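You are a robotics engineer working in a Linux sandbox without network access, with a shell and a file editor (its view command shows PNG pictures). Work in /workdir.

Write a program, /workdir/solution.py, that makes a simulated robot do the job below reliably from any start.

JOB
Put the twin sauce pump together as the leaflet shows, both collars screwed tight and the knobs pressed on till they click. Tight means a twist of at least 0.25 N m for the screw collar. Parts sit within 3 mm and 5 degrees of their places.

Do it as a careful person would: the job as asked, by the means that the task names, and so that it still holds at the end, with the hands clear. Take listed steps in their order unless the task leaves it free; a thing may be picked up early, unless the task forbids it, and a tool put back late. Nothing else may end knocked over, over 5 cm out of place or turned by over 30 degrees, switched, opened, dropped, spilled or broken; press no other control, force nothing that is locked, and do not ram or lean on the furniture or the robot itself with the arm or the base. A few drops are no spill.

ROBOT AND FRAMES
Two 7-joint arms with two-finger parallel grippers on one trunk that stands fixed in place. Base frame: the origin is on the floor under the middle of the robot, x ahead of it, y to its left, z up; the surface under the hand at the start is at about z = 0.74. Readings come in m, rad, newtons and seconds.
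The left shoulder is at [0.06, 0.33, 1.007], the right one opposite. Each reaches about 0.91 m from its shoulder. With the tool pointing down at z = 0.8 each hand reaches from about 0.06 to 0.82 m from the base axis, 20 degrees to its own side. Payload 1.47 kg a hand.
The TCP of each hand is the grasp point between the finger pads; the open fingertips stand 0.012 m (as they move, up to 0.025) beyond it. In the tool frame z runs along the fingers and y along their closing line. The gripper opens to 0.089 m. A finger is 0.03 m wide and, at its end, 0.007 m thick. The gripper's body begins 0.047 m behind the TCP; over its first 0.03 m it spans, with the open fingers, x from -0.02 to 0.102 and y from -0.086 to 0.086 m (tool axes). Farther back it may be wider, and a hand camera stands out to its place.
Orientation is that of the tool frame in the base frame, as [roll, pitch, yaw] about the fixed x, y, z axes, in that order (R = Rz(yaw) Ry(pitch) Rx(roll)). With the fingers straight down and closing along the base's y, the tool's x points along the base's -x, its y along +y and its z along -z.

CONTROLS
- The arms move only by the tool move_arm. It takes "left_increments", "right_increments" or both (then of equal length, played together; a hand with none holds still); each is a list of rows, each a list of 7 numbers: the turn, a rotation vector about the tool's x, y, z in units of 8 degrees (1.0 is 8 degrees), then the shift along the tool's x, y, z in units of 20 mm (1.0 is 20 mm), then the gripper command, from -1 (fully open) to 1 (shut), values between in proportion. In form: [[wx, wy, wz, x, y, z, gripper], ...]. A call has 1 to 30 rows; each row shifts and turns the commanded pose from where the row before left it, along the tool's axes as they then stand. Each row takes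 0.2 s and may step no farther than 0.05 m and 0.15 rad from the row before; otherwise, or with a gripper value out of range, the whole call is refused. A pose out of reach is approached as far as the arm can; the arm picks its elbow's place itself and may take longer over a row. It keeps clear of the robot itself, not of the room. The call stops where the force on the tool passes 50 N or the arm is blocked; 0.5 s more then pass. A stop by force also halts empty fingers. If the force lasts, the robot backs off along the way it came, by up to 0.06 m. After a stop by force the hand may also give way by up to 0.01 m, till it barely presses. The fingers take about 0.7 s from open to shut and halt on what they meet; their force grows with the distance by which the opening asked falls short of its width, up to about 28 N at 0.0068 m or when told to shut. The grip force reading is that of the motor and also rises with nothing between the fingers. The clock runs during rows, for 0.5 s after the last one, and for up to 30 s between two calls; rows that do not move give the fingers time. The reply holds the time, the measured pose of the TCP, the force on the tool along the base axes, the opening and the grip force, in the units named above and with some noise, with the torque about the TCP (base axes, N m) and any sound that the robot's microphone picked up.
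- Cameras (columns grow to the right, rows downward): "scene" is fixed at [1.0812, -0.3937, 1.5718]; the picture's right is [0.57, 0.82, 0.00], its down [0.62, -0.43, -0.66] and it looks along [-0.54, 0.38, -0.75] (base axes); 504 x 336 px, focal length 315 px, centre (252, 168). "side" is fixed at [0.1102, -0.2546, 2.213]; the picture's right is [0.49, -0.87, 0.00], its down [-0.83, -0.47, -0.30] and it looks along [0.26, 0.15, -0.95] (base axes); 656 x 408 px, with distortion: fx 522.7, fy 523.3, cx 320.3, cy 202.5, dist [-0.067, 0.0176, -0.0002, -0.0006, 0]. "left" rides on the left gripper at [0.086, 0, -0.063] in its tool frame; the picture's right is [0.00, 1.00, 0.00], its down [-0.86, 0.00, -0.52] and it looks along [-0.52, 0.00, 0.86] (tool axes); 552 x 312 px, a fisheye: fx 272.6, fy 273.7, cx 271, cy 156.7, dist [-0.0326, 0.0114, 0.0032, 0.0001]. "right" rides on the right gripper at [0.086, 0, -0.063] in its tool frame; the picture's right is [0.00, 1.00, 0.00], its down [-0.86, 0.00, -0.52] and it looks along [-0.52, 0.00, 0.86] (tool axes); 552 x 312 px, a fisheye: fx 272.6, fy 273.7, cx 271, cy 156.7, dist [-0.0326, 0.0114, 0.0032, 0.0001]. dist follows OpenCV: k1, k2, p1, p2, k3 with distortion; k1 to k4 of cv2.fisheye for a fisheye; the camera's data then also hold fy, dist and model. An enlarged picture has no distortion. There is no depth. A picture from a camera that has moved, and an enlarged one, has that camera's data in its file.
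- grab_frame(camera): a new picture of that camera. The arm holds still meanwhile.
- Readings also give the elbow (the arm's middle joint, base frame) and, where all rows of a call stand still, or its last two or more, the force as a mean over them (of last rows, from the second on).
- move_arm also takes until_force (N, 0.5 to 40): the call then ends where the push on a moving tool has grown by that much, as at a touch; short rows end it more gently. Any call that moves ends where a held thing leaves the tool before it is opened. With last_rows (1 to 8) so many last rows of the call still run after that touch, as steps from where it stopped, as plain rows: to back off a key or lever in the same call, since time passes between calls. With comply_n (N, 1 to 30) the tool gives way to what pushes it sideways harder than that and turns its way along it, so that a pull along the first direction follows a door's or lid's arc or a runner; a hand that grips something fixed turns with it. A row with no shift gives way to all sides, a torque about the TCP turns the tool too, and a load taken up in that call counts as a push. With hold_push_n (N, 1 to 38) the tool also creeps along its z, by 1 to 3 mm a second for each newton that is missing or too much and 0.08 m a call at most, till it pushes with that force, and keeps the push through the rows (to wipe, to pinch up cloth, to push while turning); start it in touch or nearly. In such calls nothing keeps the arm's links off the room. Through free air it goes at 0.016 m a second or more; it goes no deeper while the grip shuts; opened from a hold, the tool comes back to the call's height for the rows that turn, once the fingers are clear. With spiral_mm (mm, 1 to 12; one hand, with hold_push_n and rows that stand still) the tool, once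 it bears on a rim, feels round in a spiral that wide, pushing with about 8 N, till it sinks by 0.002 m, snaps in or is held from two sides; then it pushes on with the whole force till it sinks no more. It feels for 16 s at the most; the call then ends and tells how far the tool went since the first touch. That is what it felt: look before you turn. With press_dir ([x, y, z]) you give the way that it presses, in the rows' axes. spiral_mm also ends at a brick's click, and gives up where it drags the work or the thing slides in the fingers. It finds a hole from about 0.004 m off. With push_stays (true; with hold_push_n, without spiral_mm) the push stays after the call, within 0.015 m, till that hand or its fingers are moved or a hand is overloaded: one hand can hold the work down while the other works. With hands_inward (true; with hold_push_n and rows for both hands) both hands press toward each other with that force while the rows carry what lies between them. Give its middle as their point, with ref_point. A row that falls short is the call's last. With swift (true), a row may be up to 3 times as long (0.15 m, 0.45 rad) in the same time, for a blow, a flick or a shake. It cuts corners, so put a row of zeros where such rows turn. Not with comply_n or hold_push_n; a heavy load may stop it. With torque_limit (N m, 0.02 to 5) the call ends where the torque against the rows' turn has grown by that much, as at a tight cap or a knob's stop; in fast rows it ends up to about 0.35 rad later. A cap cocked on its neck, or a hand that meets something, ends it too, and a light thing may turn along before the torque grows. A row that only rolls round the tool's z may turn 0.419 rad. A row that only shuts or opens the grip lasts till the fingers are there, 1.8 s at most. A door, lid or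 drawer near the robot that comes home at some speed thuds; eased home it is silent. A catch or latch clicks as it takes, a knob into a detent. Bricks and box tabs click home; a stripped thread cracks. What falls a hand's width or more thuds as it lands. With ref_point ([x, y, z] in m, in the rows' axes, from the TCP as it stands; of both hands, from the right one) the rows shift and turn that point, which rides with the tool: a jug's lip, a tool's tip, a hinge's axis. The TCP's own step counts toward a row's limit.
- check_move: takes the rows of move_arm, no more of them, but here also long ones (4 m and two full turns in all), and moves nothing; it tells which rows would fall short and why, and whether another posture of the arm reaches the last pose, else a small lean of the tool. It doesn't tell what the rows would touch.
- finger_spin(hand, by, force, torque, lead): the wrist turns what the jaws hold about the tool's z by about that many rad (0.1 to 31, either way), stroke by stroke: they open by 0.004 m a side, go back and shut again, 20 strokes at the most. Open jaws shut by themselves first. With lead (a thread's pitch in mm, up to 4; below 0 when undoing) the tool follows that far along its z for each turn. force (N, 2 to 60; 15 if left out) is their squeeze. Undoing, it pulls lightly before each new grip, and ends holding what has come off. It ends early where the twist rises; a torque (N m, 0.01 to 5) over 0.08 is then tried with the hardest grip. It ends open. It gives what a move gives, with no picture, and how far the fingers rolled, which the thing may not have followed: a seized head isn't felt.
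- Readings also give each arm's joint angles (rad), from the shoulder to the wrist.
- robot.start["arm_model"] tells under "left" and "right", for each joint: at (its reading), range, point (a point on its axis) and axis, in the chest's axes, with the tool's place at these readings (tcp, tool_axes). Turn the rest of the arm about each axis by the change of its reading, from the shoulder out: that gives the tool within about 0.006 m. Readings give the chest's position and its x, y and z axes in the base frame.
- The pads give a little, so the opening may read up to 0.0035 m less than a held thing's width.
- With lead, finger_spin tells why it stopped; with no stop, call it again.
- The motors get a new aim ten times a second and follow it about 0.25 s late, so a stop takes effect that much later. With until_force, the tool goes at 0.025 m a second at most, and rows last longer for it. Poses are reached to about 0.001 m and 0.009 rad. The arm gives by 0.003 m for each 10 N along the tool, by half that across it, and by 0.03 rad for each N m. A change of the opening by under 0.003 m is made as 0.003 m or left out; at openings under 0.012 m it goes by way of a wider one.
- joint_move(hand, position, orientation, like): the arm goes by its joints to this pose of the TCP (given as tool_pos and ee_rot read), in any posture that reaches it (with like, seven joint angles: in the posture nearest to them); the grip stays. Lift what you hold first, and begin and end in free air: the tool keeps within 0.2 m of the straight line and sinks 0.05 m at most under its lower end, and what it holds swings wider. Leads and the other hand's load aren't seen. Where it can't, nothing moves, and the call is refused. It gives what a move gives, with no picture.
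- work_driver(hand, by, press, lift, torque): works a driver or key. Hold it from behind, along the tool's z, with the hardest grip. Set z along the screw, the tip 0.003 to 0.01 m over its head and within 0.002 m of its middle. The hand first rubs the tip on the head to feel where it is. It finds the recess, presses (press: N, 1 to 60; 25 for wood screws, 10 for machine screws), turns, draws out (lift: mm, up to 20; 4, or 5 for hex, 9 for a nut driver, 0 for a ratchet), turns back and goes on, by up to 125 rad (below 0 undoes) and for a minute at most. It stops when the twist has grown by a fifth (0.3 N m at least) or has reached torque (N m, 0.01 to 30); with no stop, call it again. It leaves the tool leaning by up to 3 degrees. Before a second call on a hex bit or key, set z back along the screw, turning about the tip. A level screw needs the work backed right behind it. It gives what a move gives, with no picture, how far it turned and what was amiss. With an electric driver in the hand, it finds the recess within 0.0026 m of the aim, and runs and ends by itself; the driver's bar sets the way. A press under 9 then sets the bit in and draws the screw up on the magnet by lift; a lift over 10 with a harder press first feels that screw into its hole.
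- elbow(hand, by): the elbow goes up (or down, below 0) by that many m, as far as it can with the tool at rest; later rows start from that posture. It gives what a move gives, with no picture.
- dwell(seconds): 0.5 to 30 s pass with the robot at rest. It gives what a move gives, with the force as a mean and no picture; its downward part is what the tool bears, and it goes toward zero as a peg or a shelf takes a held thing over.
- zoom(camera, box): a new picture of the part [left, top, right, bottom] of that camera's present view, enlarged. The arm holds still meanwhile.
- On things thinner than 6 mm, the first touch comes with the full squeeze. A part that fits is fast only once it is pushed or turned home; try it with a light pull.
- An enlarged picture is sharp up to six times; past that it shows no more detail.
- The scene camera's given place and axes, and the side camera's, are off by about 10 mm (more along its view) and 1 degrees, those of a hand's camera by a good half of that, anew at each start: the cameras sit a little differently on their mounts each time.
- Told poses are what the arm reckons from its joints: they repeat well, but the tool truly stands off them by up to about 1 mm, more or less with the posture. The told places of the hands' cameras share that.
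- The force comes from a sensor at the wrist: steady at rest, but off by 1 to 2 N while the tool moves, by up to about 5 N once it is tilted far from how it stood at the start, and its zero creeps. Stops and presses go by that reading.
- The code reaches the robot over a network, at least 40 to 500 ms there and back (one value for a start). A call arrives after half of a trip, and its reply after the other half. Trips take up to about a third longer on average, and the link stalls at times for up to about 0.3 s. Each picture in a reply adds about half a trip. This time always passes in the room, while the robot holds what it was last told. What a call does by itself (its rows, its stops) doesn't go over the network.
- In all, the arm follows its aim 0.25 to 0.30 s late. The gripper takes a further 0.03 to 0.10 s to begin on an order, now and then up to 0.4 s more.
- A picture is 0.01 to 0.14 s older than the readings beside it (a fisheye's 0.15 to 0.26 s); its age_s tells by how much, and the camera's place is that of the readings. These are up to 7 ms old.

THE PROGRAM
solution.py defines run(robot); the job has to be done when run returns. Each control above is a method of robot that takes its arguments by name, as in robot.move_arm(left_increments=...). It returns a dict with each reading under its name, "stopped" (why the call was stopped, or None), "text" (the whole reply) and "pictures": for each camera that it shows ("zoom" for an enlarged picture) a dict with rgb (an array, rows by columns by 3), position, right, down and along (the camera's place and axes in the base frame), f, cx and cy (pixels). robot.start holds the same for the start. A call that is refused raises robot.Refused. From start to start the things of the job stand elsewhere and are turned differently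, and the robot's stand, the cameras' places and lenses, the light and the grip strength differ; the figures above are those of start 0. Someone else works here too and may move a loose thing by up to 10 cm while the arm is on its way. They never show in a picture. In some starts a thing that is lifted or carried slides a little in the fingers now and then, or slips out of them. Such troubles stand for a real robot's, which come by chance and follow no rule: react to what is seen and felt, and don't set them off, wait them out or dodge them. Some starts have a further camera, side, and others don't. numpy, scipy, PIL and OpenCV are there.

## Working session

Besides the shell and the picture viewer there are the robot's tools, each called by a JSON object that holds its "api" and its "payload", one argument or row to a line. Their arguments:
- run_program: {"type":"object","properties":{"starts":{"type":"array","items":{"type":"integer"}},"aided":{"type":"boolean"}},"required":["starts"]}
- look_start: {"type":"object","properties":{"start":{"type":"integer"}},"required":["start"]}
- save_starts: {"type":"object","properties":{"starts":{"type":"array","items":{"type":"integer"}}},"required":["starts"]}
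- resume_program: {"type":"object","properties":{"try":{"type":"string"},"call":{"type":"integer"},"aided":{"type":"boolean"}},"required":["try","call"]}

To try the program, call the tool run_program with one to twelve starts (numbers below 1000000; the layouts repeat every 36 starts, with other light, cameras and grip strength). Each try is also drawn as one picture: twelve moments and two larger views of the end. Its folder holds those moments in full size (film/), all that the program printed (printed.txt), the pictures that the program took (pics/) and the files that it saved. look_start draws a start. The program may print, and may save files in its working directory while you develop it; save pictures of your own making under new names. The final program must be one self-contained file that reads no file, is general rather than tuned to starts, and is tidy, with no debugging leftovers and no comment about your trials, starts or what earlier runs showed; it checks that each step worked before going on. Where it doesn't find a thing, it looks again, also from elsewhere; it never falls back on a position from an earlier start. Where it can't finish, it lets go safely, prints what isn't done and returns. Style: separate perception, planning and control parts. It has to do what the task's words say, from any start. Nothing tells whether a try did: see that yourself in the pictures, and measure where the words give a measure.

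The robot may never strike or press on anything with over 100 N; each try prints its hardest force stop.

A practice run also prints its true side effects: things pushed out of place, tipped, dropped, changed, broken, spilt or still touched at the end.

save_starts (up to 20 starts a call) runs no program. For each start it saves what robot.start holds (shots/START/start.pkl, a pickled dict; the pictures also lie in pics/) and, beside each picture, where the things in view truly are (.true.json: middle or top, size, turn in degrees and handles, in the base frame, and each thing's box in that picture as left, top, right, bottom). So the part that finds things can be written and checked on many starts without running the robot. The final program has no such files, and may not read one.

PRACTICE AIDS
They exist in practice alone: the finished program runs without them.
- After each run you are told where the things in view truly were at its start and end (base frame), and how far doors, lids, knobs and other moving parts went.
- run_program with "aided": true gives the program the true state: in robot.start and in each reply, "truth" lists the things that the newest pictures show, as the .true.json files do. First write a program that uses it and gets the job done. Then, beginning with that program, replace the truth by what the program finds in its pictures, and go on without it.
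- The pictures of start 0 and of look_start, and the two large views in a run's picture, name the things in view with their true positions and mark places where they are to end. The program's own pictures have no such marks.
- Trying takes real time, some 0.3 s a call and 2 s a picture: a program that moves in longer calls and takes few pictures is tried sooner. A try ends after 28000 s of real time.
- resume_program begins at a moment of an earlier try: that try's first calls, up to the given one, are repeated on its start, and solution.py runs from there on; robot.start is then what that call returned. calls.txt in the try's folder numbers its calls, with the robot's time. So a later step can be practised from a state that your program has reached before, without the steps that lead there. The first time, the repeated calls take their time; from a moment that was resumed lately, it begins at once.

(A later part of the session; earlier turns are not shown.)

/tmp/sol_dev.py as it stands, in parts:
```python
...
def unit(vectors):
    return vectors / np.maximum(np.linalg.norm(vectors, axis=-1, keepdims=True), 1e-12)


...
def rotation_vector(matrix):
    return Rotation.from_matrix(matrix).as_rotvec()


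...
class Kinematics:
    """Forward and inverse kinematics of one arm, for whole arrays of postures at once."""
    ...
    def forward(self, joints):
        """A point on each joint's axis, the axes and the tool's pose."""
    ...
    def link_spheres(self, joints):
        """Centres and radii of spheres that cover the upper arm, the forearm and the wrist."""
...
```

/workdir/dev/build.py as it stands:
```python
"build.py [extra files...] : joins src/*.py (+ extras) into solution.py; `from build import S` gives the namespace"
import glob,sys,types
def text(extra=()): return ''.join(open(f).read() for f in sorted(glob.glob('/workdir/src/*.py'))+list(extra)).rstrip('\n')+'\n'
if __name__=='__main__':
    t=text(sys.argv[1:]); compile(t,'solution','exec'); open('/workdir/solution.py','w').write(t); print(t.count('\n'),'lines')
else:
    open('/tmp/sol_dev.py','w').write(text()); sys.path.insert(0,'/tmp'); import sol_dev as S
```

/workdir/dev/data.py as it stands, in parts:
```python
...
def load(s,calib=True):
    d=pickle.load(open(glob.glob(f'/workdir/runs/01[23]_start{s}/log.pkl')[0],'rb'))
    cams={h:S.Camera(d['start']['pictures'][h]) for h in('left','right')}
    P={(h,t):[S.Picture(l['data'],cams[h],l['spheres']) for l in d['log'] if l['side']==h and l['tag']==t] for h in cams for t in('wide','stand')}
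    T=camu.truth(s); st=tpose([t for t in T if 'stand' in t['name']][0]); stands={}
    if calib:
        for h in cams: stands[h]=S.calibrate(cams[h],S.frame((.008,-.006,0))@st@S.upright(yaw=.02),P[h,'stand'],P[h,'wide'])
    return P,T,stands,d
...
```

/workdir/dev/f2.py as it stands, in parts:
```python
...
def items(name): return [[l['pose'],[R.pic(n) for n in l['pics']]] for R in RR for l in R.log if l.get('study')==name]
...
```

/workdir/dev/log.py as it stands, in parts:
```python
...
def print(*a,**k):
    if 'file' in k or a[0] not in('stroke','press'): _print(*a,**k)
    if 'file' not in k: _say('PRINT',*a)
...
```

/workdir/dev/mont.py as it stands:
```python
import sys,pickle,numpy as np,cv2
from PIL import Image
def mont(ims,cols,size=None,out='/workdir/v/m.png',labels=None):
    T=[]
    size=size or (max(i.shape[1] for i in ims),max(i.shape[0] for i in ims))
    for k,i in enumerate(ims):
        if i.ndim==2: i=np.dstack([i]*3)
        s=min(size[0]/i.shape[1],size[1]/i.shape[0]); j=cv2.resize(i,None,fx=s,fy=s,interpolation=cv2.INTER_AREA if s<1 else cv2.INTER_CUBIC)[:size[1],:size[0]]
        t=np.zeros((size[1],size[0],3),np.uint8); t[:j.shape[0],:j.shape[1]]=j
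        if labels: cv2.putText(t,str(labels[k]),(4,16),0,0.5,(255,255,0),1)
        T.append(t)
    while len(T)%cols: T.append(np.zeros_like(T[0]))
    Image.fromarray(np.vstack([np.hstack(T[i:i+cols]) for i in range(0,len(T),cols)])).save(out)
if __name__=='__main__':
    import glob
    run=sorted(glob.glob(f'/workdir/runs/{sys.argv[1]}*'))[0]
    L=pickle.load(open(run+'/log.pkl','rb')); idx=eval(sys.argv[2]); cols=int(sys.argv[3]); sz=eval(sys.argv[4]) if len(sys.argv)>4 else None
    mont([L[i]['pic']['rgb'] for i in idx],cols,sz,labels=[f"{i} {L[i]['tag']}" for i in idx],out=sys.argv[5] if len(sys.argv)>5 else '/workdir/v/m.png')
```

```bash
cd /workdir/dev; export OMP_NUM_THREADS=1 OPENBLAS_NUM_THREADS=1; cat ../src/b_robot.py | sed -n '/^class Kinematics/,$p'; cat > eb.py <<'E'
"elbow drift in move_arm calls"
import pickle,glob,numpy as np
O=[]
for d in sorted(glob.glob('/workdir/runs/02[5-9]_start*/log.pkl')):
    D=pickle.load(open(d,'rb')); last={s:np.array(D['start'][s+'_joint angles']) for s in('left','right')}; wall=[l['table'] for l in D['log'] if 'table' in l][0][1,1]
    for l in D['log']:
        if 'call' not in l: continue
        for s in last:
            if s+'_joint angles' in l['reply']:
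                j=np.array(l['reply'][s+'_joint angles'])
                if l['call']=='move_arm' and s+'_increments' in l['args']: O.append((d.split('/')[-2],l['n'],s,last[s],j,np.array(l['args'][s+'_increments']),wall,l['reply'].get('stopped')))
                last[s]=j
pickle.dump((O,{k:v for k,v in D['start'].items() if k!='pictures'}),open('eb.pkl','wb')); print(len(O)); print([np.round(j['range'],2).tolist() for j in D['start']['arm_model']['left']['joints']] if 'joints' in D['start']['arm_model']['left'] else D['start']['arm_model']['left'])
E
python3 eb.py
```

```text
class Kinematics:
    """Forward and inverse kinematics of one arm, for whole arrays of postures at once."""

    def __init__(self, start, side):
        model, chest = start["arm_model"][side], np.array(start["chest position"])
        self.outward = 1 if side == "left" else -1
        self.reference = np.array(model["at"])
        self.limits = np.array(model["range"])
        self.points = np.array(model["point"]) + chest
        self.axes = unit(np.array(model["axis"]))
        self.tool = frame(np.array(model["tcp"]) + chest, Rotation.from_matrix(np.array(model["tool_axes"]).T).as_matrix())
        self.shoulder = self.points[0]
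        self.span = np.linalg.norm(np.diff(self.points[[0, 3, 4]], axis=0), axis=1).sum()

    def forward(self, joints):
        """A point on each joint's axis, the axes and the tool's pose."""
        rotation = np.broadcast_to(np.eye(3), joints.shape[:-1] + (3, 3))
        shift, points, axes = 0.0, [], []
        for point, axis, angle in zip(self.points, self.axes, np.moveaxis(joints - self.reference, -1, 0)):
            points.append(rotation @ point + shift)
            axes.append(rotation @ axis)
            rotation = rotation @ turn(axis, angle)
            shift = points[-1] - rotation @ point
        return np.stack(points, -2), np.stack(axes, -2), frame(shift, rotation) @ self.tool

    def inverse(self, poses, swivel):
        """Joint angles for the poses, with the elbow swung inward by swivel, and whether each was reached."""
        swivel = np.broadcast_to(swivel, len(poses))[:, None]
        offset = poses[:, :3, 3] - self.shoulder
        bearing = np.arctan2(offset[:, 1], offset[:, 0])
        joints = np.tile([0, 0.3, 0, 1.6, 0, 1.2, 0], (len(poses), 1))
        joints[:, 0] = -self.outward * bearing
        joints[:, 6] = wrap(self.outward * (yaw_of(poses) - bearing))
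        for _ in range(16):
            points, axes, tool = self.forward(joints)
            reach = unit(points[:, 4] - self.shoulder)
            level = unit(np.cross(UP, reach))
            normal = level * np.cos(swivel) + self.outward * np.cross(reach, level) * np.sin(swivel)
            error = np.c_[poses[:, :3, 3] - tool[:, :3, 3],
                          0.3 * rotation_vector(poses[:, :3, :3] @ tool[:, :3, :3].transpose(0, 2, 1)),
                          0.3 * ((self.shoulder - points[:, 3]) * normal).sum(1)]
            elbow = (np.cross(axes, points[:, 3:4] - points) * normal[:, None]).sum(2) * (np.arange(7) < 3)
            jacobian = np.dstack([np.cross(axes, tool[:, None, :3, 3] - points), 0.3 * axes, 0.3 * elbow])
            damped = jacobian @ jacobian.transpose(0, 2, 1) + 1e-4 * np.eye(7)
            step = np.linalg.solve(damped, jacobian @ error[..., None])[..., 0]
            joints = joints + step * np.minimum(1, 0.5 / (np.abs(step).max(1, keepdims=True) + 1e-12))
            joints[:, 6] = wrap(joints[:, 6])
        twisted = np.cos(joints[:, 2]) < 0  # The shoulder gives the same posture with its first and third joint half a turn round.
        joints[:, :3] = wrap(np.where(twisted[:, None], joints[:, :3] * (1, -1, 1) + (np.pi, 0, np.pi), joints[:, :3]))
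        return joints, (np.linalg.norm(error[:, :6], axis=1) < 0.5 * MM) & (self.slack(joints) > 0.05)

    def slack(self, joints):
        """The least angle that is left to any joint's limit."""
        return np.minimum(joints - self.limits[:, 0], self.limits[:, 1] - joints).min(-1)

    def roll_left(self, joints):
        """How far the last joint can still turn the tool forward about its z."""
        forward = self.axes[6] @ self.tool[:3, 2] > 0
        return self.limits[6, 1] - joints[..., 6] if forward else joints[..., 6] - self.limits[6, 0]

    def stretch(self, poses):
        """How much farther the wrist could get from the shoulder at these poses, at best."""
        axis = poses[..., :3, 2]
        offset = poses[..., :3, 3] - 0.247 * axis - self.shoulder
        along = (offset * axis).sum(-1)
        return self.span - np.hypot(along, np.linalg.norm(np.cross(offset, axis), axis=-1) - 0.076)

    def link_spheres(self, joints):
        """Centres and radii of spheres that cover the upper arm, the forearm and the wrist."""
        points, axes, _ = self.forward(joints)
        shoulder, upper, elbow, wrist = (points[..., i, :] for i in (0, 2, 3, 4))
        forearm = axes[..., 4, :] * np.sign(((elbow - wrist) * axes[..., 4, :]).sum(-1, keepdims=True))
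        elbow_side, wrist_side = self.outward * axes[..., 3, :], self.outward * axes[..., 5, :]
        spheres = [((shoulder + upper) / 2, 0.055), (upper - 0.2 * (upper - shoulder), 0.055), (elbow, 0.055),
                   (elbow + 0.06 * elbow_side, 0.05), (wrist + 0.31 * forearm + 0.04 * elbow_side, 0.05),
                   (wrist + 0.23 * forearm, 0.05), (wrist + 0.15 * forearm, 0.05),
                   (wrist + 0.07 * forearm + 0.04 * wrist_side, 0.05), (wrist, 0.05), (wrist + 0.06 * wrist_side, 0.045)]
        return np.stack([centre for centre, _ in spheres], -2), np.array([radius for _, radius in spheres])


14830
{'at': [1.07704, -0.51784, -0.41434, 2.12773, -0.20351, 1.49871, -2.41554], 'range': [[-3.05433, 3.05433], [-2.02458, 2.05949], [-3.05433, 3.05433], [-0.05236, 3.15905], [-3.05433, 3.05433], [-1.65806, 3.10669], [-3.05433, 3.05433]], 'point': [[0.06, 0.33, 0.0], [0.06, 0.33, 0.0], [-0.0087, 0.4577, 0.2546], [0.0297, 0.431, 0.2784], [0.2993, 0.2117, 0.3286], [0.2993, 0.2117, 0.3286], [0.356, 0.1615, 0.2314]], 'axis': [[0.0, 0.0, -1.0], [0.8806, 0.474, 0.0], [0.2346, -0.4359, -0.8689], [0.6403, 0.7418, -0.1993], [-0.7449, 0.663, 0.0745], [0.665, 0.7469, 0.0023], [0.0004, -0.0034, 1.0]], 'slides': [False, False, False, False, False, False, False], 'tcp': [0.356, 0.162, 0.0816], 'tool_axes': [[-1.0, 0.0013, 0.0004], [0.0013, 1.0, 0.0034], [-0.0004, 0.0034, -1.0]]}
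```

```bash
cd /workdir/dev; export OMP_NUM_THREADS=1 OPENBLAS_NUM_THREADS=1; cat > eb2.py <<'E'
from rl import *
np.set_printoptions(suppress=True,precision=2,linewidth=200)
O,st=pickle.load(open('eb.pkl','rb')); K={s:S.Kinematics(st,s) for s in('left','right')}
def swivel(k,j):
    p=k.forward(j)[0]; reach=S.unit(p[:,4]-k.shoulder); level=S.unit(np.cross(S.UP,reach)); e=p[:,3]-k.shoulder
    return np.arctan2(-k.outward*(e*level).sum(1),(e*np.cross(reach,level)).sum(1))
rows=[]
for s,k in K.items():
    L=[o for o in O if o[2]==s]; a=np.array([o[3] for o in L]); b=np.array([o[4] for o in L])
    d=swivel(k,b)-swivel(k,a); A,B=k.forward(a)[2],k.forward(b)[2]; mv=B[:,:3,3]-A[:,:3,3]
    cb,r=k.link_spheres(b); ca,_=k.link_spheres(a)
    for i,o in enumerate(L): rows.append((o[0][1:].replace('start',''),o[1],s,d[i],swivel(k,a[i:i+1])[0],mv[i],a[i],b[i],o[6]-(cb[i,:,1]+r).max(),o[6]-(ca[i,:,1]+r).max(),np.linalg.norm(S.rotation_vector(A[i,:3,:3].T@B[i,:3,:3]))))
pickle.dump(rows,open('eb2.pkl','wb'))
R=[r for r in rows if r[10]<.2]; d=np.abs([r[3] for r in R]); print(len(R),np.percentile(d,[50,90,99,99.9]))
for r in sorted(R,key=lambda r:-abs(r[3]))[:32]: print(*r[:3],'dsw %.2f from %.2f'%r[3:5],'dz %.0f'%(r[5][2]*1000),r[6][:6],r[7][:6],'wall %.0f'%(r[8]*1000))
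print('near wall')
for r in sorted([r for r in rows if r[2]=='left' and '029_start68' not in r[0] and r[0]!='29_68'],key=lambda r:r[8])[:12]: print(*r[:3],'dsw %.2f from %.2f'%r[3:5],'dz %.0f'%(r[5][2]*1000),r[7][:6],'wall %.0f before %.0f'%(r[8]*1000,r[9]*1000))
E
python3 eb2.py
```

```text
13652 [0.   0.01 0.07 0.28]
26_21 344 left dsw 0.46 from -0.10 dz 110 [-0.91  0.12  0.98  2.63  0.04  0.31] [-0.92 -0.4   0.97  2.51  0.62  0.83] wall 98
29_68 704 left dsw 0.34 from -0.10 dz 49 [-1.41  0.11  1.29  2.61 -0.56  0.45] [-1.12 -0.26  1.09  2.61  0.18  0.56] wall 54
28_36 302 left dsw 0.32 from 0.03 dz 111 [-1.35 -0.03  0.96  2.69  0.07  0.47] [-1.21 -0.45  0.79  2.57  0.39  0.94] wall 77
25_0 325 left dsw 0.31 from 0.03 dz 110 [-1.34 -0.04  0.95  2.69  0.07  0.47] [-1.21 -0.44  0.78  2.57  0.39  0.93] wall 73
29_68 666 left dsw 0.31 from -0.10 dz 50 [-1.27  0.11  1.16  2.6  -0.58  0.45] [-1.11 -0.23  1.09  2.6   0.11  0.55] wall 53
29_68 628 left dsw 0.31 from -0.11 dz 49 [-1.22  0.12  1.12  2.59 -0.63  0.48] [-1.14 -0.22  1.11  2.59  0.05  0.56] wall 53
29_68 589 left dsw 0.31 from -0.11 dz 49 [-1.22  0.12  1.11  2.59 -0.64  0.47] [-1.13 -0.22  1.1   2.6   0.04  0.55] wall 52
29_68 742 left dsw 0.31 from -0.11 dz 49 [-1.24  0.12  1.14  2.59 -0.64  0.47] [-1.11 -0.22  1.08  2.6   0.04  0.55] wall 53
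29_68 551 left dsw 0.31 from -0.08 dz 49 [-1.34  0.08  1.24  2.6  -0.51  0.46] [-1.11 -0.26  1.08  2.6   0.13  0.58] wall 55
29_68 702 left dsw -0.30 from 0.20 dz -41 [-1.14 -0.22  1.1   2.61  0.11  0.52] [-1.41  0.11  1.29  2.61 -0.56  0.45] wall 8
29_68 664 left dsw -0.29 from 0.19 dz -45 [-1.12 -0.21  1.09  2.61  0.07  0.53] [-1.27  0.11  1.16  2.6  -0.58  0.45] wall 8
29_68 626 left dsw -0.28 from 0.18 dz -44 [-1.13 -0.19  1.09  2.6   0.03  0.55] [-1.23  0.12  1.12  2.59 -0.62  0.48] wall 7
29_68 587 left dsw -0.28 from 0.17 dz -44 [-1.13 -0.19  1.09  2.6   0.04  0.55] [-1.22  0.12  1.12  2.59 -0.64  0.47] wall 7
29_68 549 left dsw -0.28 from 0.21 dz -39 [-1.16 -0.22  1.13  2.61  0.11  0.54] [-1.34  0.08  1.24  2.6  -0.51  0.46] wall 17
29_68 740 left dsw -0.28 from 0.17 dz -43 [-1.12 -0.19  1.09  2.6   0.03  0.55] [-1.24  0.12  1.14  2.59 -0.63  0.47] wall 6
28_53 341 left dsw 0.25 from 0.40 dz 110 [-1.26 -0.42  1.27  2.74  0.65  0.48] [-1.07 -0.73  0.91  2.61  0.6   0.95] wall 70
27_34 377 left dsw 0.24 from 0.06 dz 110 [-1.54 -0.07  1.24  2.72 -0.18  0.1 ] [-0.95 -0.43  0.7   2.62  0.36  0.54] wall 61
26_23 302 left dsw 0.24 from 0.10 dz 110 [-1.09 -0.14  0.82  2.75 -0.08  0.58] [-0.95 -0.5   0.65  2.63  0.17  1.01] wall 56
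26_21 342 left dsw -0.24 from 0.14 dz -50 [-0.9  -0.16  1.02  2.59  0.47  0.54] [-0.91  0.12  0.98  2.63  0.04  0.31] wall 17
28_44 475 left dsw -0.23 from 0.33 dz -50 [-1.22 -0.38  1.03  2.73  0.53  0.68] [-1.5  -0.1   1.3   2.77  0.25  0.41] wall 54
28_44 477 left dsw 0.23 from 0.10 dz 50 [-1.5  -0.1   1.3   2.77  0.25  0.41] [-1.21 -0.37  1.03  2.73  0.53  0.68] wall 74
29_70 380 left dsw 0.22 from 0.06 dz 110 [-1.57 -0.07  1.27  2.72 -0.2   0.1 ] [-0.92 -0.42  0.66  2.62  0.31  0.54] wall 59
27_27 353 left dsw 0.22 from 0.41 dz 110 [-1.61 -0.41  1.54  2.61  0.73  0.5 ] [-1.29 -0.65  1.06  2.49  0.66  0.92] wall 58
26_27 659 left dsw 0.21 from 0.41 dz 110 [-1.6  -0.41  1.53  2.61  0.73  0.49] [-1.28 -0.64  1.05  2.49  0.65  0.92] wall 57
29_70 382 left dsw -0.20 from 0.11 dz 36 [-0.57 -0.2   0.5   2.31  0.17  0.7 ] [-0.43  0.13  0.64  1.85 -0.09  0.95] wall 88
29_68 780 left dsw 0.20 from 0.15 dz 110 [-1.96 -0.16  1.93  2.63  0.01  0.35] [-0.99 -0.41  0.93  2.54  0.27  0.76] wall 65
29_66 394 right dsw 0.19 from 0.02 dz 11 [ 0.7  -0.53  0.03  2.54 -2.23  0.47] [ 0.62 -0.93  0.16  2.77 -1.85  0.35] wall 719
26_32 320 left dsw 0.18 from 0.16 dz 110 [-1.95 -0.17  1.92  2.63  0.02  0.36] [-0.98 -0.4   0.93  2.54  0.24  0.76] wall 65
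28_36 300 left dsw -0.18 from 0.21 dz -51 [-1.25 -0.26  0.87  2.65  0.32  0.69] [-1.36 -0.03  0.96  2.69  0.07  0.47] wall 50
26_26 240 left dsw -0.18 from 0.34 dz -84 [-1.07 -0.31  1.15  2.05  0.2   1.39] [-1.18 -0.15  1.35  2.21  0.09  1.13] wall 90
29_62 240 left dsw -0.18 from 0.33 dz -85 [-1.07 -0.3   1.15  2.04  0.2   1.39] [-1.18 -0.14  1.35  2.21  0.09  1.13] wall 92
25_0 323 left dsw -0.17 from 0.20 dz -50 [-1.25 -0.26  0.87  2.65  0.32  0.68] [-1.34 -0.04  0.95  2.69  0.07  0.47] wall 47
near wall
26_21 342 left dsw -0.24 from 0.14 dz -50 [-0.91  0.12  0.98  2.63  0.04  0.31] wall 17 before 84
26_21 343 left dsw 0.00 from -0.10 dz 0 [-0.91  0.12  0.98  2.63  0.04  0.31] wall 18 before 17
29_70 379 left dsw 0.00 from 0.06 dz 1 [-1.57 -0.07  1.27  2.72 -0.2   0.1 ] wall 22 before 23
29_70 378 left dsw -0.15 from 0.21 dz -51 [-1.56 -0.07  1.27  2.72 -0.2   0.1 ] wall 23 before 56
27_34 375 left dsw -0.14 from 0.21 dz -51 [-1.54 -0.07  1.24  2.72 -0.18  0.1 ] wall 23 before 56
27_34 376 left dsw -0.00 from 0.06 dz 0 [-1.54 -0.07  1.24  2.72 -0.18  0.1 ] wall 23 before 23
25_9 277 left dsw 0.00 from 0.60 dz -0 [-0.    1.11 -0.67  0.67  0.91  1.33] wall 30 before 30
26_23 300 left dsw -0.13 from 0.24 dz -51 [-1.09 -0.14  0.82  2.75 -0.08  0.58] wall 34 before 49
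26_23 301 left dsw 0.00 from 0.10 dz 0 [-1.09 -0.14  0.82  2.75 -0.08  0.58] wall 34 before 34
25_9 285 left dsw -0.01 from 0.59 dz 59 [ 0.03  1.1  -0.66  0.76  0.92  1.26] wall 35 before 41
26_24 459 left dsw 0.00 from -0.84 dz -1 [-0.25  1.06  1.01  1.17 -0.35  1.11] wall 36 before 37
26_24 462 left dsw -0.88 from 0.05 dz -2 [-0.25  1.05  1.    1.18 -0.34  1.1 ] wall 36 before 160
```

```bash
cd /workdir; ls src dev runs; wc -l src/*.py; cat src/a_geometry.py src/b_robot.py src/h_motion.py
```

```text
dev:
__pycache__
ba.py
build.py
c1.py
cache.py
calib.pkl
camu.py
cl.py
cmp.py
cs.py
d1.pkl
d1.py
d2.pkl
d2.py
d3.pkl
d3.py
d4.py
data.py
dd.py
dimfit.py
drop.py
dshow.py
dv.sh
e1.py
e2.py
e3.py
e4.py
e5.py
e6.py
e7.py
eb.pkl
eb.py
eb2.pkl
eb2.py
ed.py
f1.py
f2.py
f3.py
grid.py
h1.py
h2.py
h3.py
h4.py
h5.py
hs.py
inject.py
jm.py
kin.py
lib0.py
lib1.py
log.py
ly.py
meet_test.py
mont.py
oc.py
p1.py
p2.py
pl.py
r1.py
rl.py
rt.py
scenes.pkl
sh.py
sl.py
slips.py
sp.py
src_025
src_026b
src_before_rescue
t1.py
t10.py
t11.py
t12.py
t13.py
t14.py
t15.py
t16.py
t17.py
t2.py
t3.py
t4.py
t5.py
t6.py
t7.py
t8.py
t9.py
tr.py
x1.py
x2.py
yw.py

runs:
003_start0
004_start0
005_start0
006_start0
007_start0
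008_start0
009_start0
010_start0
011_start0
012_start0
012_start28
013_start12
013_start14
013_start15
013_start19
013_start21
013_start22
013_start25
013_start27
013_start31
013_start4
013_start6
013_start9
014_start0
015_start0
016_start0
016_start1
016_start2
016_start22
017_start3
017_start6
018_start0
018_start1
018_start14
018_start2
018_start22
018_start9
019_start1
019_start2
019_start22
020_start0
020_start14
020_start22
020_start3
020_start6
020_start9
021_start1
021_start11
022_start13
022_start14
022_start16
022_start17
022_start19
022_start2
022_start4
022_start5
022_start7
022_start8
023_start1
024_start2
024_start4
024_start5
024_start7
025_start0
025_start10
025_start11
025_start12
025_start15
025_start18
025_start20
025_start3
025_start6
025_start9
026_start21
026_start23
026_start24
026_start25
026_start26
026_start27
026_start28
026_start29
026_start30
026_start31
026_start32
026_start33
027_start1
027_start10
027_start12
027_start2
027_start21
027_start27
027_start30
027_start33
027_start34
027_start35
027_start6
027_start9
028_start36
028_start39
028_start40
028_start41
028_start43
028_start44
028_start49
028_start50
028_start52
028_start53
028_start55
028_start58
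029_start60
029_start61
029_start62
029_start63
029_start64
029_start65
029_start66
029_start67
029_start68
029_start69
029_start70
029_start71

src:
a_geometry.py
b_robot.py
c_things.py
d_picture.py
e_fit.py
f_find.py
f_findany.py
g_scene.py
h_motion.py
i_grasp.py
j_relay.py
k_control.py
l_cell.py
m_skills.py
n_job.py
   148 src/a_geometry.py
   112 src/b_robot.py
   398 src/c_things.py
   122 src/d_picture.py
   150 src/e_fit.py
   134 src/f_find.py
   155 src/f_findany.py
   159 src/g_scene.py
   149 src/h_motion.py
   196 src/i_grasp.py
    96 src/j_relay.py
   112 src/k_control.py
    73 src/l_cell.py
   363 src/m_skills.py
   120 src/n_job.py
  2487 total
"""Puts the twin sauce pump together with two arms, guided by the hand cameras.

The parts of this file: geometry, models, perception, planning, control and the job.
Lengths are in m and angles in rad, except in the models' drawings, which are in mm.
"""
import contextlib
import functools
import itertools
from dataclasses import dataclass, replace

import cv2
import numpy as np
from scipy.sparse.csgraph import dijkstra
from scipy.spatial import ConvexHull
from scipy.spatial.distance import cdist
from scipy.spatial.transform import Rotation


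class Trouble(Exception):
    """A step did not go as planned."""


class Refusal(Trouble):
    """The robot did not take a call."""


class NoRoute(Trouble):
    """An arm cannot get to a posture through free air."""


# ======================================================================================
# Geometry
# ======================================================================================

MM = 0.001
DEG = np.pi / 180
AHEAD, LEFT, UP = np.eye(3)


def unit(vectors):
    return vectors / np.maximum(np.linalg.norm(vectors, axis=-1, keepdims=True), 1e-12)


def wrap(angle, period=2 * np.pi):
    return (angle + period / 2) % period - period / 2


def turn(axis, angle):
    """Rotation matrices about one unit axis, for an angle or an array of them."""
    cross = np.cross(np.eye(3), axis)
    angle = np.asarray(angle, float)[..., None, None]
    return np.eye(3) + np.sin(angle) * cross + (1 - np.cos(angle)) * (cross @ cross)


def ring_round(axis, count):
    """Unit vectors at right angles to the axis."""
    first = unit(np.cross(axis, np.eye(3)[np.abs(axis).argmin()]))
    angles = np.linspace(0, 2 * np.pi, count, endpoint=False)[:, None]
    return np.cos(angles) * first + np.sin(angles) * np.cross(unit(axis), first)


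def axes_round(axis):
    """A rotation whose z lies along the axis."""
    return np.c_[ring_round(axis, 4)[:2].T, unit(axis)]


def sphere_round(count):
    """Unit vectors spread evenly over all directions."""
    z, angles = np.linspace(-1, 1, 2 * count + 1)[1::2], 2.39996 * np.arange(count)
    return np.c_[np.sqrt(1 - z ** 2) * np.cos(angles), np.sqrt(1 - z ** 2) * np.sin(angles), z]


def frame(position=(0, 0, 0), rotation=np.eye(3)):
    """4 x 4 poses; positions and rotations broadcast against each other."""
    position = np.asarray(position, float)
    pose = np.zeros(np.broadcast_shapes(position.shape[:-1], rotation.shape[:-2]) + (4, 4))
    pose[..., :3, :3], pose[..., :3, 3], pose[..., 3, 3] = rotation, position, 1
    return pose


def upright(position=(0, 0, 0), yaw=0.0):
    return frame(position, turn(UP, yaw))


def raised(pose, height):
    return frame(np.multiply.outer(height, UP)) @ pose


def transform(pose, points):
    return points @ np.swapaxes(pose[..., :3, :3], -1, -2) + pose[..., None, :3, 3]


def yaw_of(pose):
    return np.arctan2(pose[..., 1, 0], pose[..., 0, 0])


def tilt_of(pose):
    return np.arccos(np.clip(pose[..., 2, 2], -1, 1))


def rotation_vector(matrix):
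    return Rotation.from_matrix(matrix).as_rotvec()


def rotation_matrix(vector):
    return Rotation.from_rotvec(vector).as_matrix()


def pointing_down(yaw, lean):
    """Tool orientation: at yaw 0 the camera is on the -x side; a positive lean lifts the camera."""
    return turn(UP, yaw) @ np.diag([-1.0, 1.0, -1.0]) @ turn(LEFT, lean)


def place_prisms(prisms, pose):
    """Prisms are rows of x, y, yaw, half length, half width, rounding and top; they reach down without end."""
    placed = np.array(prisms, float).reshape(-1, 7)
    placed[:, :2] = placed[:, :2] @ turn(UP, yaw_of(pose))[:2, :2].T + pose[:2, 3]
    placed[:, 2] += yaw_of(pose)
    placed[:, 6] += pose[2, 3]
    return placed


def prism_distance(prisms, points):
    """Signed distance from each point to the nearest of the prisms."""
    points = np.asarray(points, np.float32)
    nearest = np.full(points.shape[:-1], np.inf, np.float32)
    for x, y, yaw, length, width, rounding, top in np.asarray(prisms, np.float32):
        dx, dy = points[..., 0] - x, points[..., 1] - y
        along = np.abs(dx * np.cos(yaw) + dy * np.sin(yaw)) - length
        across = np.abs(dy * np.cos(yaw) - dx * np.sin(yaw)) - width
        nearest = np.minimum(nearest, corner_distance(corner_distance(along, across) - rounding, points[..., 2] - top))
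    return nearest


def polygon_distance(corners, points):
    """Signed distance from points in a plane to a polygon."""
    sides, offsets = np.roll(corners, -1, axis=0) - corners, points[..., None, :] - corners
    along = np.clip((offsets * sides).sum(-1) / (sides ** 2).sum(-1), 0, 1)
    distance = np.sqrt(((offsets - along[..., None] * sides) ** 2).sum(-1).min(-1))
    level = (offsets[..., 1] >= 0) != (offsets[..., 1] >= sides[:, 1])
    before = (offsets[..., 0] * sides[:, 1] < offsets[..., 1] * sides[:, 0]) == (sides[:, 1] > 0)
    return np.where((level & before).sum(-1) % 2, -distance, distance)


def corner_distance(a, b):
    return np.sqrt(np.maximum(a, 0) ** 2 + np.maximum(b, 0) ** 2) + np.minimum(np.maximum(a, b), 0)


# ======================================================================================
# Models: the robot
# ======================================================================================

FULL_OPENING = 0.089
CAMERA_PITCH = 31 * DEG
CAMERA_POSE = frame((0.086, 0.0, -0.063), turn(LEFT, -CAMERA_PITCH) @ turn(UP, 90 * DEG))


def fingertip(opening):
    """How far the fingertips stand beyond the TCP; they swing forward as the jaws close."""
    return np.sqrt(0.055 ** 2 - (opening / 2 - 0.009) ** 2) - 0.030


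def gripper_spheres(opening):
    """Rows of x, y, z and radius that cover the hand, in the tool frame."""
    half, tip = opening / 2 / MM, fingertip(opening) / MM
    finger = [(x, half + 3.5, tip - 3, 4) for x in (-11.5, -4, 4, 11.5)]
    finger += [(x, half + 7, tip - back, 7.5) for x in (-8, 0, 8) for back in (13, 24, 35)]
    finger += [(0, half + 14, tip - 49, 14), (0, half + 28, tip - 62, 12), (0, half + 40, tip - 72, 12),
               (0, half / 2 + 30, tip - 85, 18), (0, half / 2 + 14, tip - 68, 15)]
    fingers = [(x, side * y, z, radius) for x, y, z, radius in finger for side in (-1, 1)]
    body = [(0, y, -72, 25) for y in (-32, 0, 32)] + [(0, y, -110, 35) for y in (-22, 22)]
    body += [(0, 0, -155, 45), (0, 0, -205, 45), (0, 0, -255, 48), (-45, 0, -100, 23), (-45, 0, -120, 20)]
    camera = [(90, 0, -70, 20), (88, 0, -92, 22), (58, 0, -115, 18)]
    return np.array(fingers + body + camera) * MM


def place_spheres(spheres, pose):
    return np.c_[transform(pose, spheres[:, :3]), spheres[:, 3]]


class Kinematics:
    """Forward and inverse kinematics of one arm, for whole arrays of postures at once."""

    def __init__(self, start, side):
        model, chest = start["arm_model"][side], np.array(start["chest position"])
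        self.outward = 1 if side == "left" else -1
        self.reference = np.array(model["at"])
        self.limits = np.array(model["range"])
        self.points = np.array(model["point"]) + chest
        self.axes = unit(np.array(model["axis"]))
        self.tool = frame(np.array(model["tcp"]) + chest, Rotation.from_matrix(np.array(model["tool_axes"]).T).as_matrix())
        self.shoulder = self.points[0]
        self.span = np.linalg.norm(np.diff(self.points[[0, 3, 4]], axis=0), axis=1).sum()

    def forward(self, joints):
        """A point on each joint's axis, the axes and the tool's pose."""
        rotation = np.broadcast_to(np.eye(3), joints.shape[:-1] + (3, 3))
        shift, points, axes = 0.0, [], []
        for point, axis, angle in zip(self.points, self.axes, np.moveaxis(joints - self.reference, -1, 0)):
            points.append(rotation @ point + shift)
            axes.append(rotation @ axis)
            rotation = rotation @ turn(axis, angle)
            shift = points[-1] - rotation @ point
        return np.stack(points, -2), np.stack(axes, -2), frame(shift, rotation) @ self.tool

    def inverse(self, poses, swivel):
        """Joint angles for the poses, with the elbow swung inward by swivel, and whether each was reached."""
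        swivel = np.broadcast_to(swivel, len(poses))[:, None]
        offset = poses[:, :3, 3] - self.shoulder
        bearing = np.arctan2(offset[:, 1], offset[:, 0])
        joints = np.tile([0, 0.3, 0, 1.6, 0, 1.2, 0], (len(poses), 1))
        joints[:, 0] = -self.outward * bearing
        joints[:, 6] = wrap(self.outward * (yaw_of(poses) - bearing))
        for _ in range(16):
            points, axes, tool = self.forward(joints)
            reach = unit(points[:, 4] - self.shoulder)
            level = unit(np.cross(UP, reach))
            normal = level * np.cos(swivel) + self.outward * np.cross(reach, level) * np.sin(swivel)
            error = np.c_[poses[:, :3, 3] - tool[:, :3, 3],
                          0.3 * rotation_vector(poses[:, :3, :3] @ tool[:, :3, :3].transpose(0, 2, 1)),
                          0.3 * ((self.shoulder - points[:, 3]) * normal).sum(1)]
            elbow = (np.cross(axes, points[:, 3:4] - points) * normal[:, None]).sum(2) * (np.arange(7) < 3)
            jacobian = np.dstack([np.cross(axes, tool[:, None, :3, 3] - points), 0.3 * axes, 0.3 * elbow])
            damped = jacobian @ jacobian.transpose(0, 2, 1) + 1e-4 * np.eye(7)
            step = np.linalg.solve(damped, jacobian @ error[..., None])[..., 0]
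            joints = joints + step * np.minimum(1, 0.5 / (np.abs(step).max(1, keepdims=True) + 1e-12))
            joints[:, 6] = wrap(joints[:, 6])
        twisted = np.cos(joints[:, 2]) < 0  # The shoulder gives the same posture with its first and third joint half a turn round.
        joints[:, :3] = wrap(np.where(twisted[:, None], joints[:, :3] * (1, -1, 1) + (np.pi, 0, np.pi), joints[:, :3]))
        return joints, (np.linalg.norm(error[:, :6], axis=1) < 0.5 * MM) & (self.slack(joints) > 0.05)

    def slack(self, joints):
        """The least angle that is left to any joint's limit."""
        return np.minimum(joints - self.limits[:, 0], self.limits[:, 1] - joints).min(-1)

    def roll_left(self, joints):
        """How far the last joint can still turn the tool forward about its z."""
        forward = self.axes[6] @ self.tool[:3, 2] > 0
        return self.limits[6, 1] - joints[..., 6] if forward else joints[..., 6] - self.limits[6, 0]

    def stretch(self, poses):
        """How much farther the wrist could get from the shoulder at these poses, at best."""
        axis = poses[..., :3, 2]
        offset = poses[..., :3, 3] - 0.247 * axis - self.shoulder
        along = (offset * axis).sum(-1)
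        return self.span - np.hypot(along, np.linalg.norm(np.cross(offset, axis), axis=-1) - 0.076)

    def link_spheres(self, joints):
        """Centres and radii of spheres that cover the upper arm, the forearm and the wrist."""
        points, axes, _ = self.forward(joints)
        shoulder, upper, elbow, wrist = (points[..., i, :] for i in (0, 2, 3, 4))
        forearm = axes[..., 4, :] * np.sign(((elbow - wrist) * axes[..., 4, :]).sum(-1, keepdims=True))
        elbow_side, wrist_side = self.outward * axes[..., 3, :], self.outward * axes[..., 5, :]
        spheres = [((shoulder + upper) / 2, 0.055), (upper - 0.2 * (upper - shoulder), 0.055), (elbow, 0.055),
                   (elbow + 0.06 * elbow_side, 0.05), (wrist + 0.31 * forearm + 0.04 * elbow_side, 0.05),
                   (wrist + 0.23 * forearm, 0.05), (wrist + 0.15 * forearm, 0.05),
                   (wrist + 0.07 * forearm + 0.04 * wrist_side, 0.05), (wrist, 0.05), (wrist + 0.06 * wrist_side, 0.045)]
        return np.stack([centre for centre, _ in spheres], -2), np.array([radius for _, radius in spheres])


# ======================================================================================
# Planning: postures, routes and viewpoints
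# ======================================================================================

SWIVELS = np.array([0.0, 0.35, 0.7, 1.0, -0.35])
LINK_MARGIN = 15 * MM
TRAVEL_MARGIN = 20 * MM
SWING_MARGIN = 45 * MM  # For the links, on the way between two postures.


@dataclass(frozen=True)
class Space:
    """The room as one arm meets it."""
    kinematics: Kinematics
    prisms: np.ndarray
    other_arm: np.ndarray  # Spheres.
    floor: float  # The least height to travel at.

    def widened(self, margin):
        return replace(self, prisms=self.prisms + (0, 0, 0, 0, 0, margin, 0))

    def including(self, prisms):
        return replace(self, prisms=np.vstack([self.prisms, prisms]))

    def clearance(self, centres, radii):
        low, high = centres.reshape(-1, 3).min(0), centres.reshape(-1, 3).max(0)
        reach = self.prisms[:, 3:6].sum(1, keepdims=True) + 0.12
        near = ((self.prisms[:, :2] + reach > low[:2]) & (self.prisms[:, :2] - reach < high[:2])).all(1)
        return (prism_distance(self.prisms[near & (self.prisms[:, 6] > low[2] - 0.12)], centres) - radii).min(-1)

    def gap_to_other_arm(self, centres, radii):
        others = self.other_arm[self.other_arm[:, 3] > 0.01]
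        apart = (cdist(centres.reshape(-1, 3), others[:, :3]) - others[:, 3]).min(1)
        return (apart.reshape(centres.shape[:-1]) - radii).min(-1) - 0.02

    def hand_clearance(self, poses, spheres):
        return self.clearance(transform(poses, spheres[:, :3]), spheres[:, 3])

    def hover_clearance(self, poses, spheres):
        centres, radii = transform(poses, spheres[:, :3]), spheres[:, 3]
        return np.minimum(self.clearance(centres, radii), (centres[..., 2] - radii).min(-1) - self.floor)

    def arm_clearance(self, joints):
        links = self.kinematics.link_spheres(joints)
        return np.minimum(self.clearance(*links), self.gap_to_other_arm(*links))

    def postures(self, paths):
        """For short paths of poses, one a row: the best joint angles along each, and their cost."""
        count, length = paths.shape[:2]
        joints, cost = np.zeros((count, length, 7)), np.full(count, np.inf)
        stretch = self.kinematics.stretch(paths).min(1)
        within = np.flatnonzero(stretch > 8 * MM)
        for swivel in SWIVELS:
            within = within[cost[within] > 0.4 * abs(swivel)]
            if not len(within):
                break
            tried, reached = self.kinematics.inverse(paths[within].reshape(-1, 4, 4), swivel)
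            tried = tried.reshape(-1, length, 7)
            gap, slack = self.arm_clearance(tried).min(1), self.kinematics.slack(tried).min(1)
            smooth = np.abs(np.diff(tried[..., 3:], axis=1)).max((1, 2), initial=0) < 1.5
            price = 0.4 * abs(swivel) + 2 * shortfall(gap, 0.07) ** 2 + shortfall(slack, 0.35)
            better = reached.reshape(-1, length).all(1) & smooth & (gap > LINK_MARGIN) & (price < cost[within])
            joints[within[better]], cost[within[better]] = tried[better], price[better]
        return joints, cost + shortfall(stretch, 0.035)

    def travel_gaps(self, joints, spheres):
        """From the hand to the room and to the other arm, and from the arm's links to both."""
        poses = self.kinematics.forward(joints)[2]
        to_other_arm = self.gap_to_other_arm(transform(poses, spheres[:, :3]), spheres[:, 3])
        return np.array([self.hover_clearance(poses, spheres), to_other_arm, self.arm_clearance(joints)])

    def travel_clearance(self, joints, spheres):
        return self.travel_gaps(joints, spheres).min(0)

    def is_free(self, first, last, spheres, barred):
        """Whether the joints can go evenly from one posture to the other; moves like the barred ones are ruled out."""
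        if any(np.abs(np.subtract((first, last), move)).max() < 0.3 for move in barred):
            return False
        joints = np.linspace(first, last, 8 + int(np.abs(last - first).max() / 0.06))
        places = self.kinematics.forward(joints)[2][:, :3, 3]
        detour = np.linalg.norm(places - np.linspace(places[0], places[-1], len(places)), axis=1).max()
        if detour > 0.16 or places[:, 2].min() < places[[0, -1], 2].min() - 0.04:
            return False
        gaps = self.travel_gaps(joints, spheres)
        return (gaps.min(1) > np.minimum((TRAVEL_MARGIN, TRAVEL_MARGIN, SWING_MARGIN), gaps[:, [0, -1]].min(1) - 2 * MM)).all()

    def route(self, first, last, spheres, barred=()):
        """Postures that lead from the first to the last through free air, or None."""
        if self.is_free(first, last, spheres, barred):
            return [last]
        nodes = np.vstack([first, last, self.waypoints(first, last, spheres)])
        lengths = np.linalg.norm((nodes[:, None] - nodes) * [1, 1, 1, 1, 0.5, 0.5, 0.2], axis=-1) + 0.3
        checked = set()
        for _ in range(600):
            distance, towards = dijkstra(lengths, indices=1, return_predecessors=True)
            if np.isinf(distance[0]):
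                break
            chain = [0]
            while chain[-1] != 1:
                chain.append(towards[chain[-1]])
            for a, b in zip(chain, chain[1:]):
                if (a, b) not in checked and not self.is_free(nodes[a], nodes[b], spheres, barred):
                    lengths[a, b] = lengths[b, a] = 0
                    break
                checked.add((a, b))
            else:
                return list(nodes[chain[1:]])
        return None

    def waypoints(self, first, last, spheres):
        """Free postures above both ends of a route: drawn in toward the shoulder, or with the elbow swung far round."""
        poses, ends = [], self.kinematics.forward(np.array([first, last]))[2]
        for end in ends:
            inward = unit((self.kinematics.shoulder + (0.2, -0.15 * self.kinematics.outward, 0) - end[:3, 3]) * (1, 1, 0))
            for rise, pull, spin in itertools.product((0.03, 0.08, 0.16, 0.26), (0, 0.06, 0.16), (0, -1.5, 1.5)):
                poses.append(frame(end[:3, 3] + rise * UP + pull * inward, turn(UP, spin) @ end[:3, :3]))
        joints, cost = self.postures(np.array(poses)[:, None])
        rises, swivels = np.array(list(itertools.product((0.04, 0.12), (-1.2, -0.8, -0.4, 0.4, 0.8, 1.2)))).T
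        swung, reached = self.kinematics.inverse(raised(ends[0], rises), swivels)
        joints = np.vstack([joints[np.isfinite(cost), 0], swung[reached]])
        return joints[self.travel_clearance(joints, spheres) > TRAVEL_MARGIN] if len(joints) else joints

    def viewpoint(self, target, yaw, lean, distance):
        """The posture nearest to the wished one from which the camera sees the target, past open fingers."""
        changes = np.array(list(itertools.product(np.arange(-60, 61, 15), (-8, 0, 8, 16, 24), (0.8, 0.9, 1, 1.2))))
        rotations = pointing_down(yaw + changes[:, 0] * DEG, lean + changes[:, 1] * DEG)
        sight = CAMERA_POSE[:3, 3] + distance * changes[:, 2:] * (turn(LEFT, 10 * DEG - CAMERA_PITCH) @ UP)
        poses = frame(target - (rotations @ sight[..., None])[..., 0], rotations)
        joints, cost = self.postures(poses[:, None])
        cost += np.abs(changes - (0, 0, 1)) @ (1 / 40, 1 / 20, 4)
        cost[self.travel_clearance(joints[:, 0], gripper_spheres(FULL_OPENING)) < TRAVEL_MARGIN] = np.inf
        return joints[cost.argmin(), 0] if np.isfinite(cost.min()) else None

    def overhead(self, target, near):
        """A posture, like the near one, in which the camera stands straight over the target."""
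        stances = np.array(list(itertools.product(np.arange(0, 360, 20) * DEG, (0, 0.2, 0.4, 0.6), (0.13, 0.16, 0.19))))
        rotations = pointing_down(stances[:, 0], stances[:, 1])
        poses = frame(target + stances[:, 2:] * UP - rotations @ CAMERA_POSE[:3, 3], rotations)
        joints, cost = self.postures(poses[:, None])
        cost += np.linalg.norm(joints[:, 0] - near, axis=1)
        cost[self.travel_clearance(joints[:, 0], gripper_spheres(0.04)) < TRAVEL_MARGIN] = np.inf
        return joints[cost.argmin(), 0] if np.isfinite(cost.min()) else None


def shortfall(value, wanted):
    """0 where the value is at least the wanted one, rising to 1 as it falls to zero."""
    return np.clip(1 - value / wanted, 0, 1)
```

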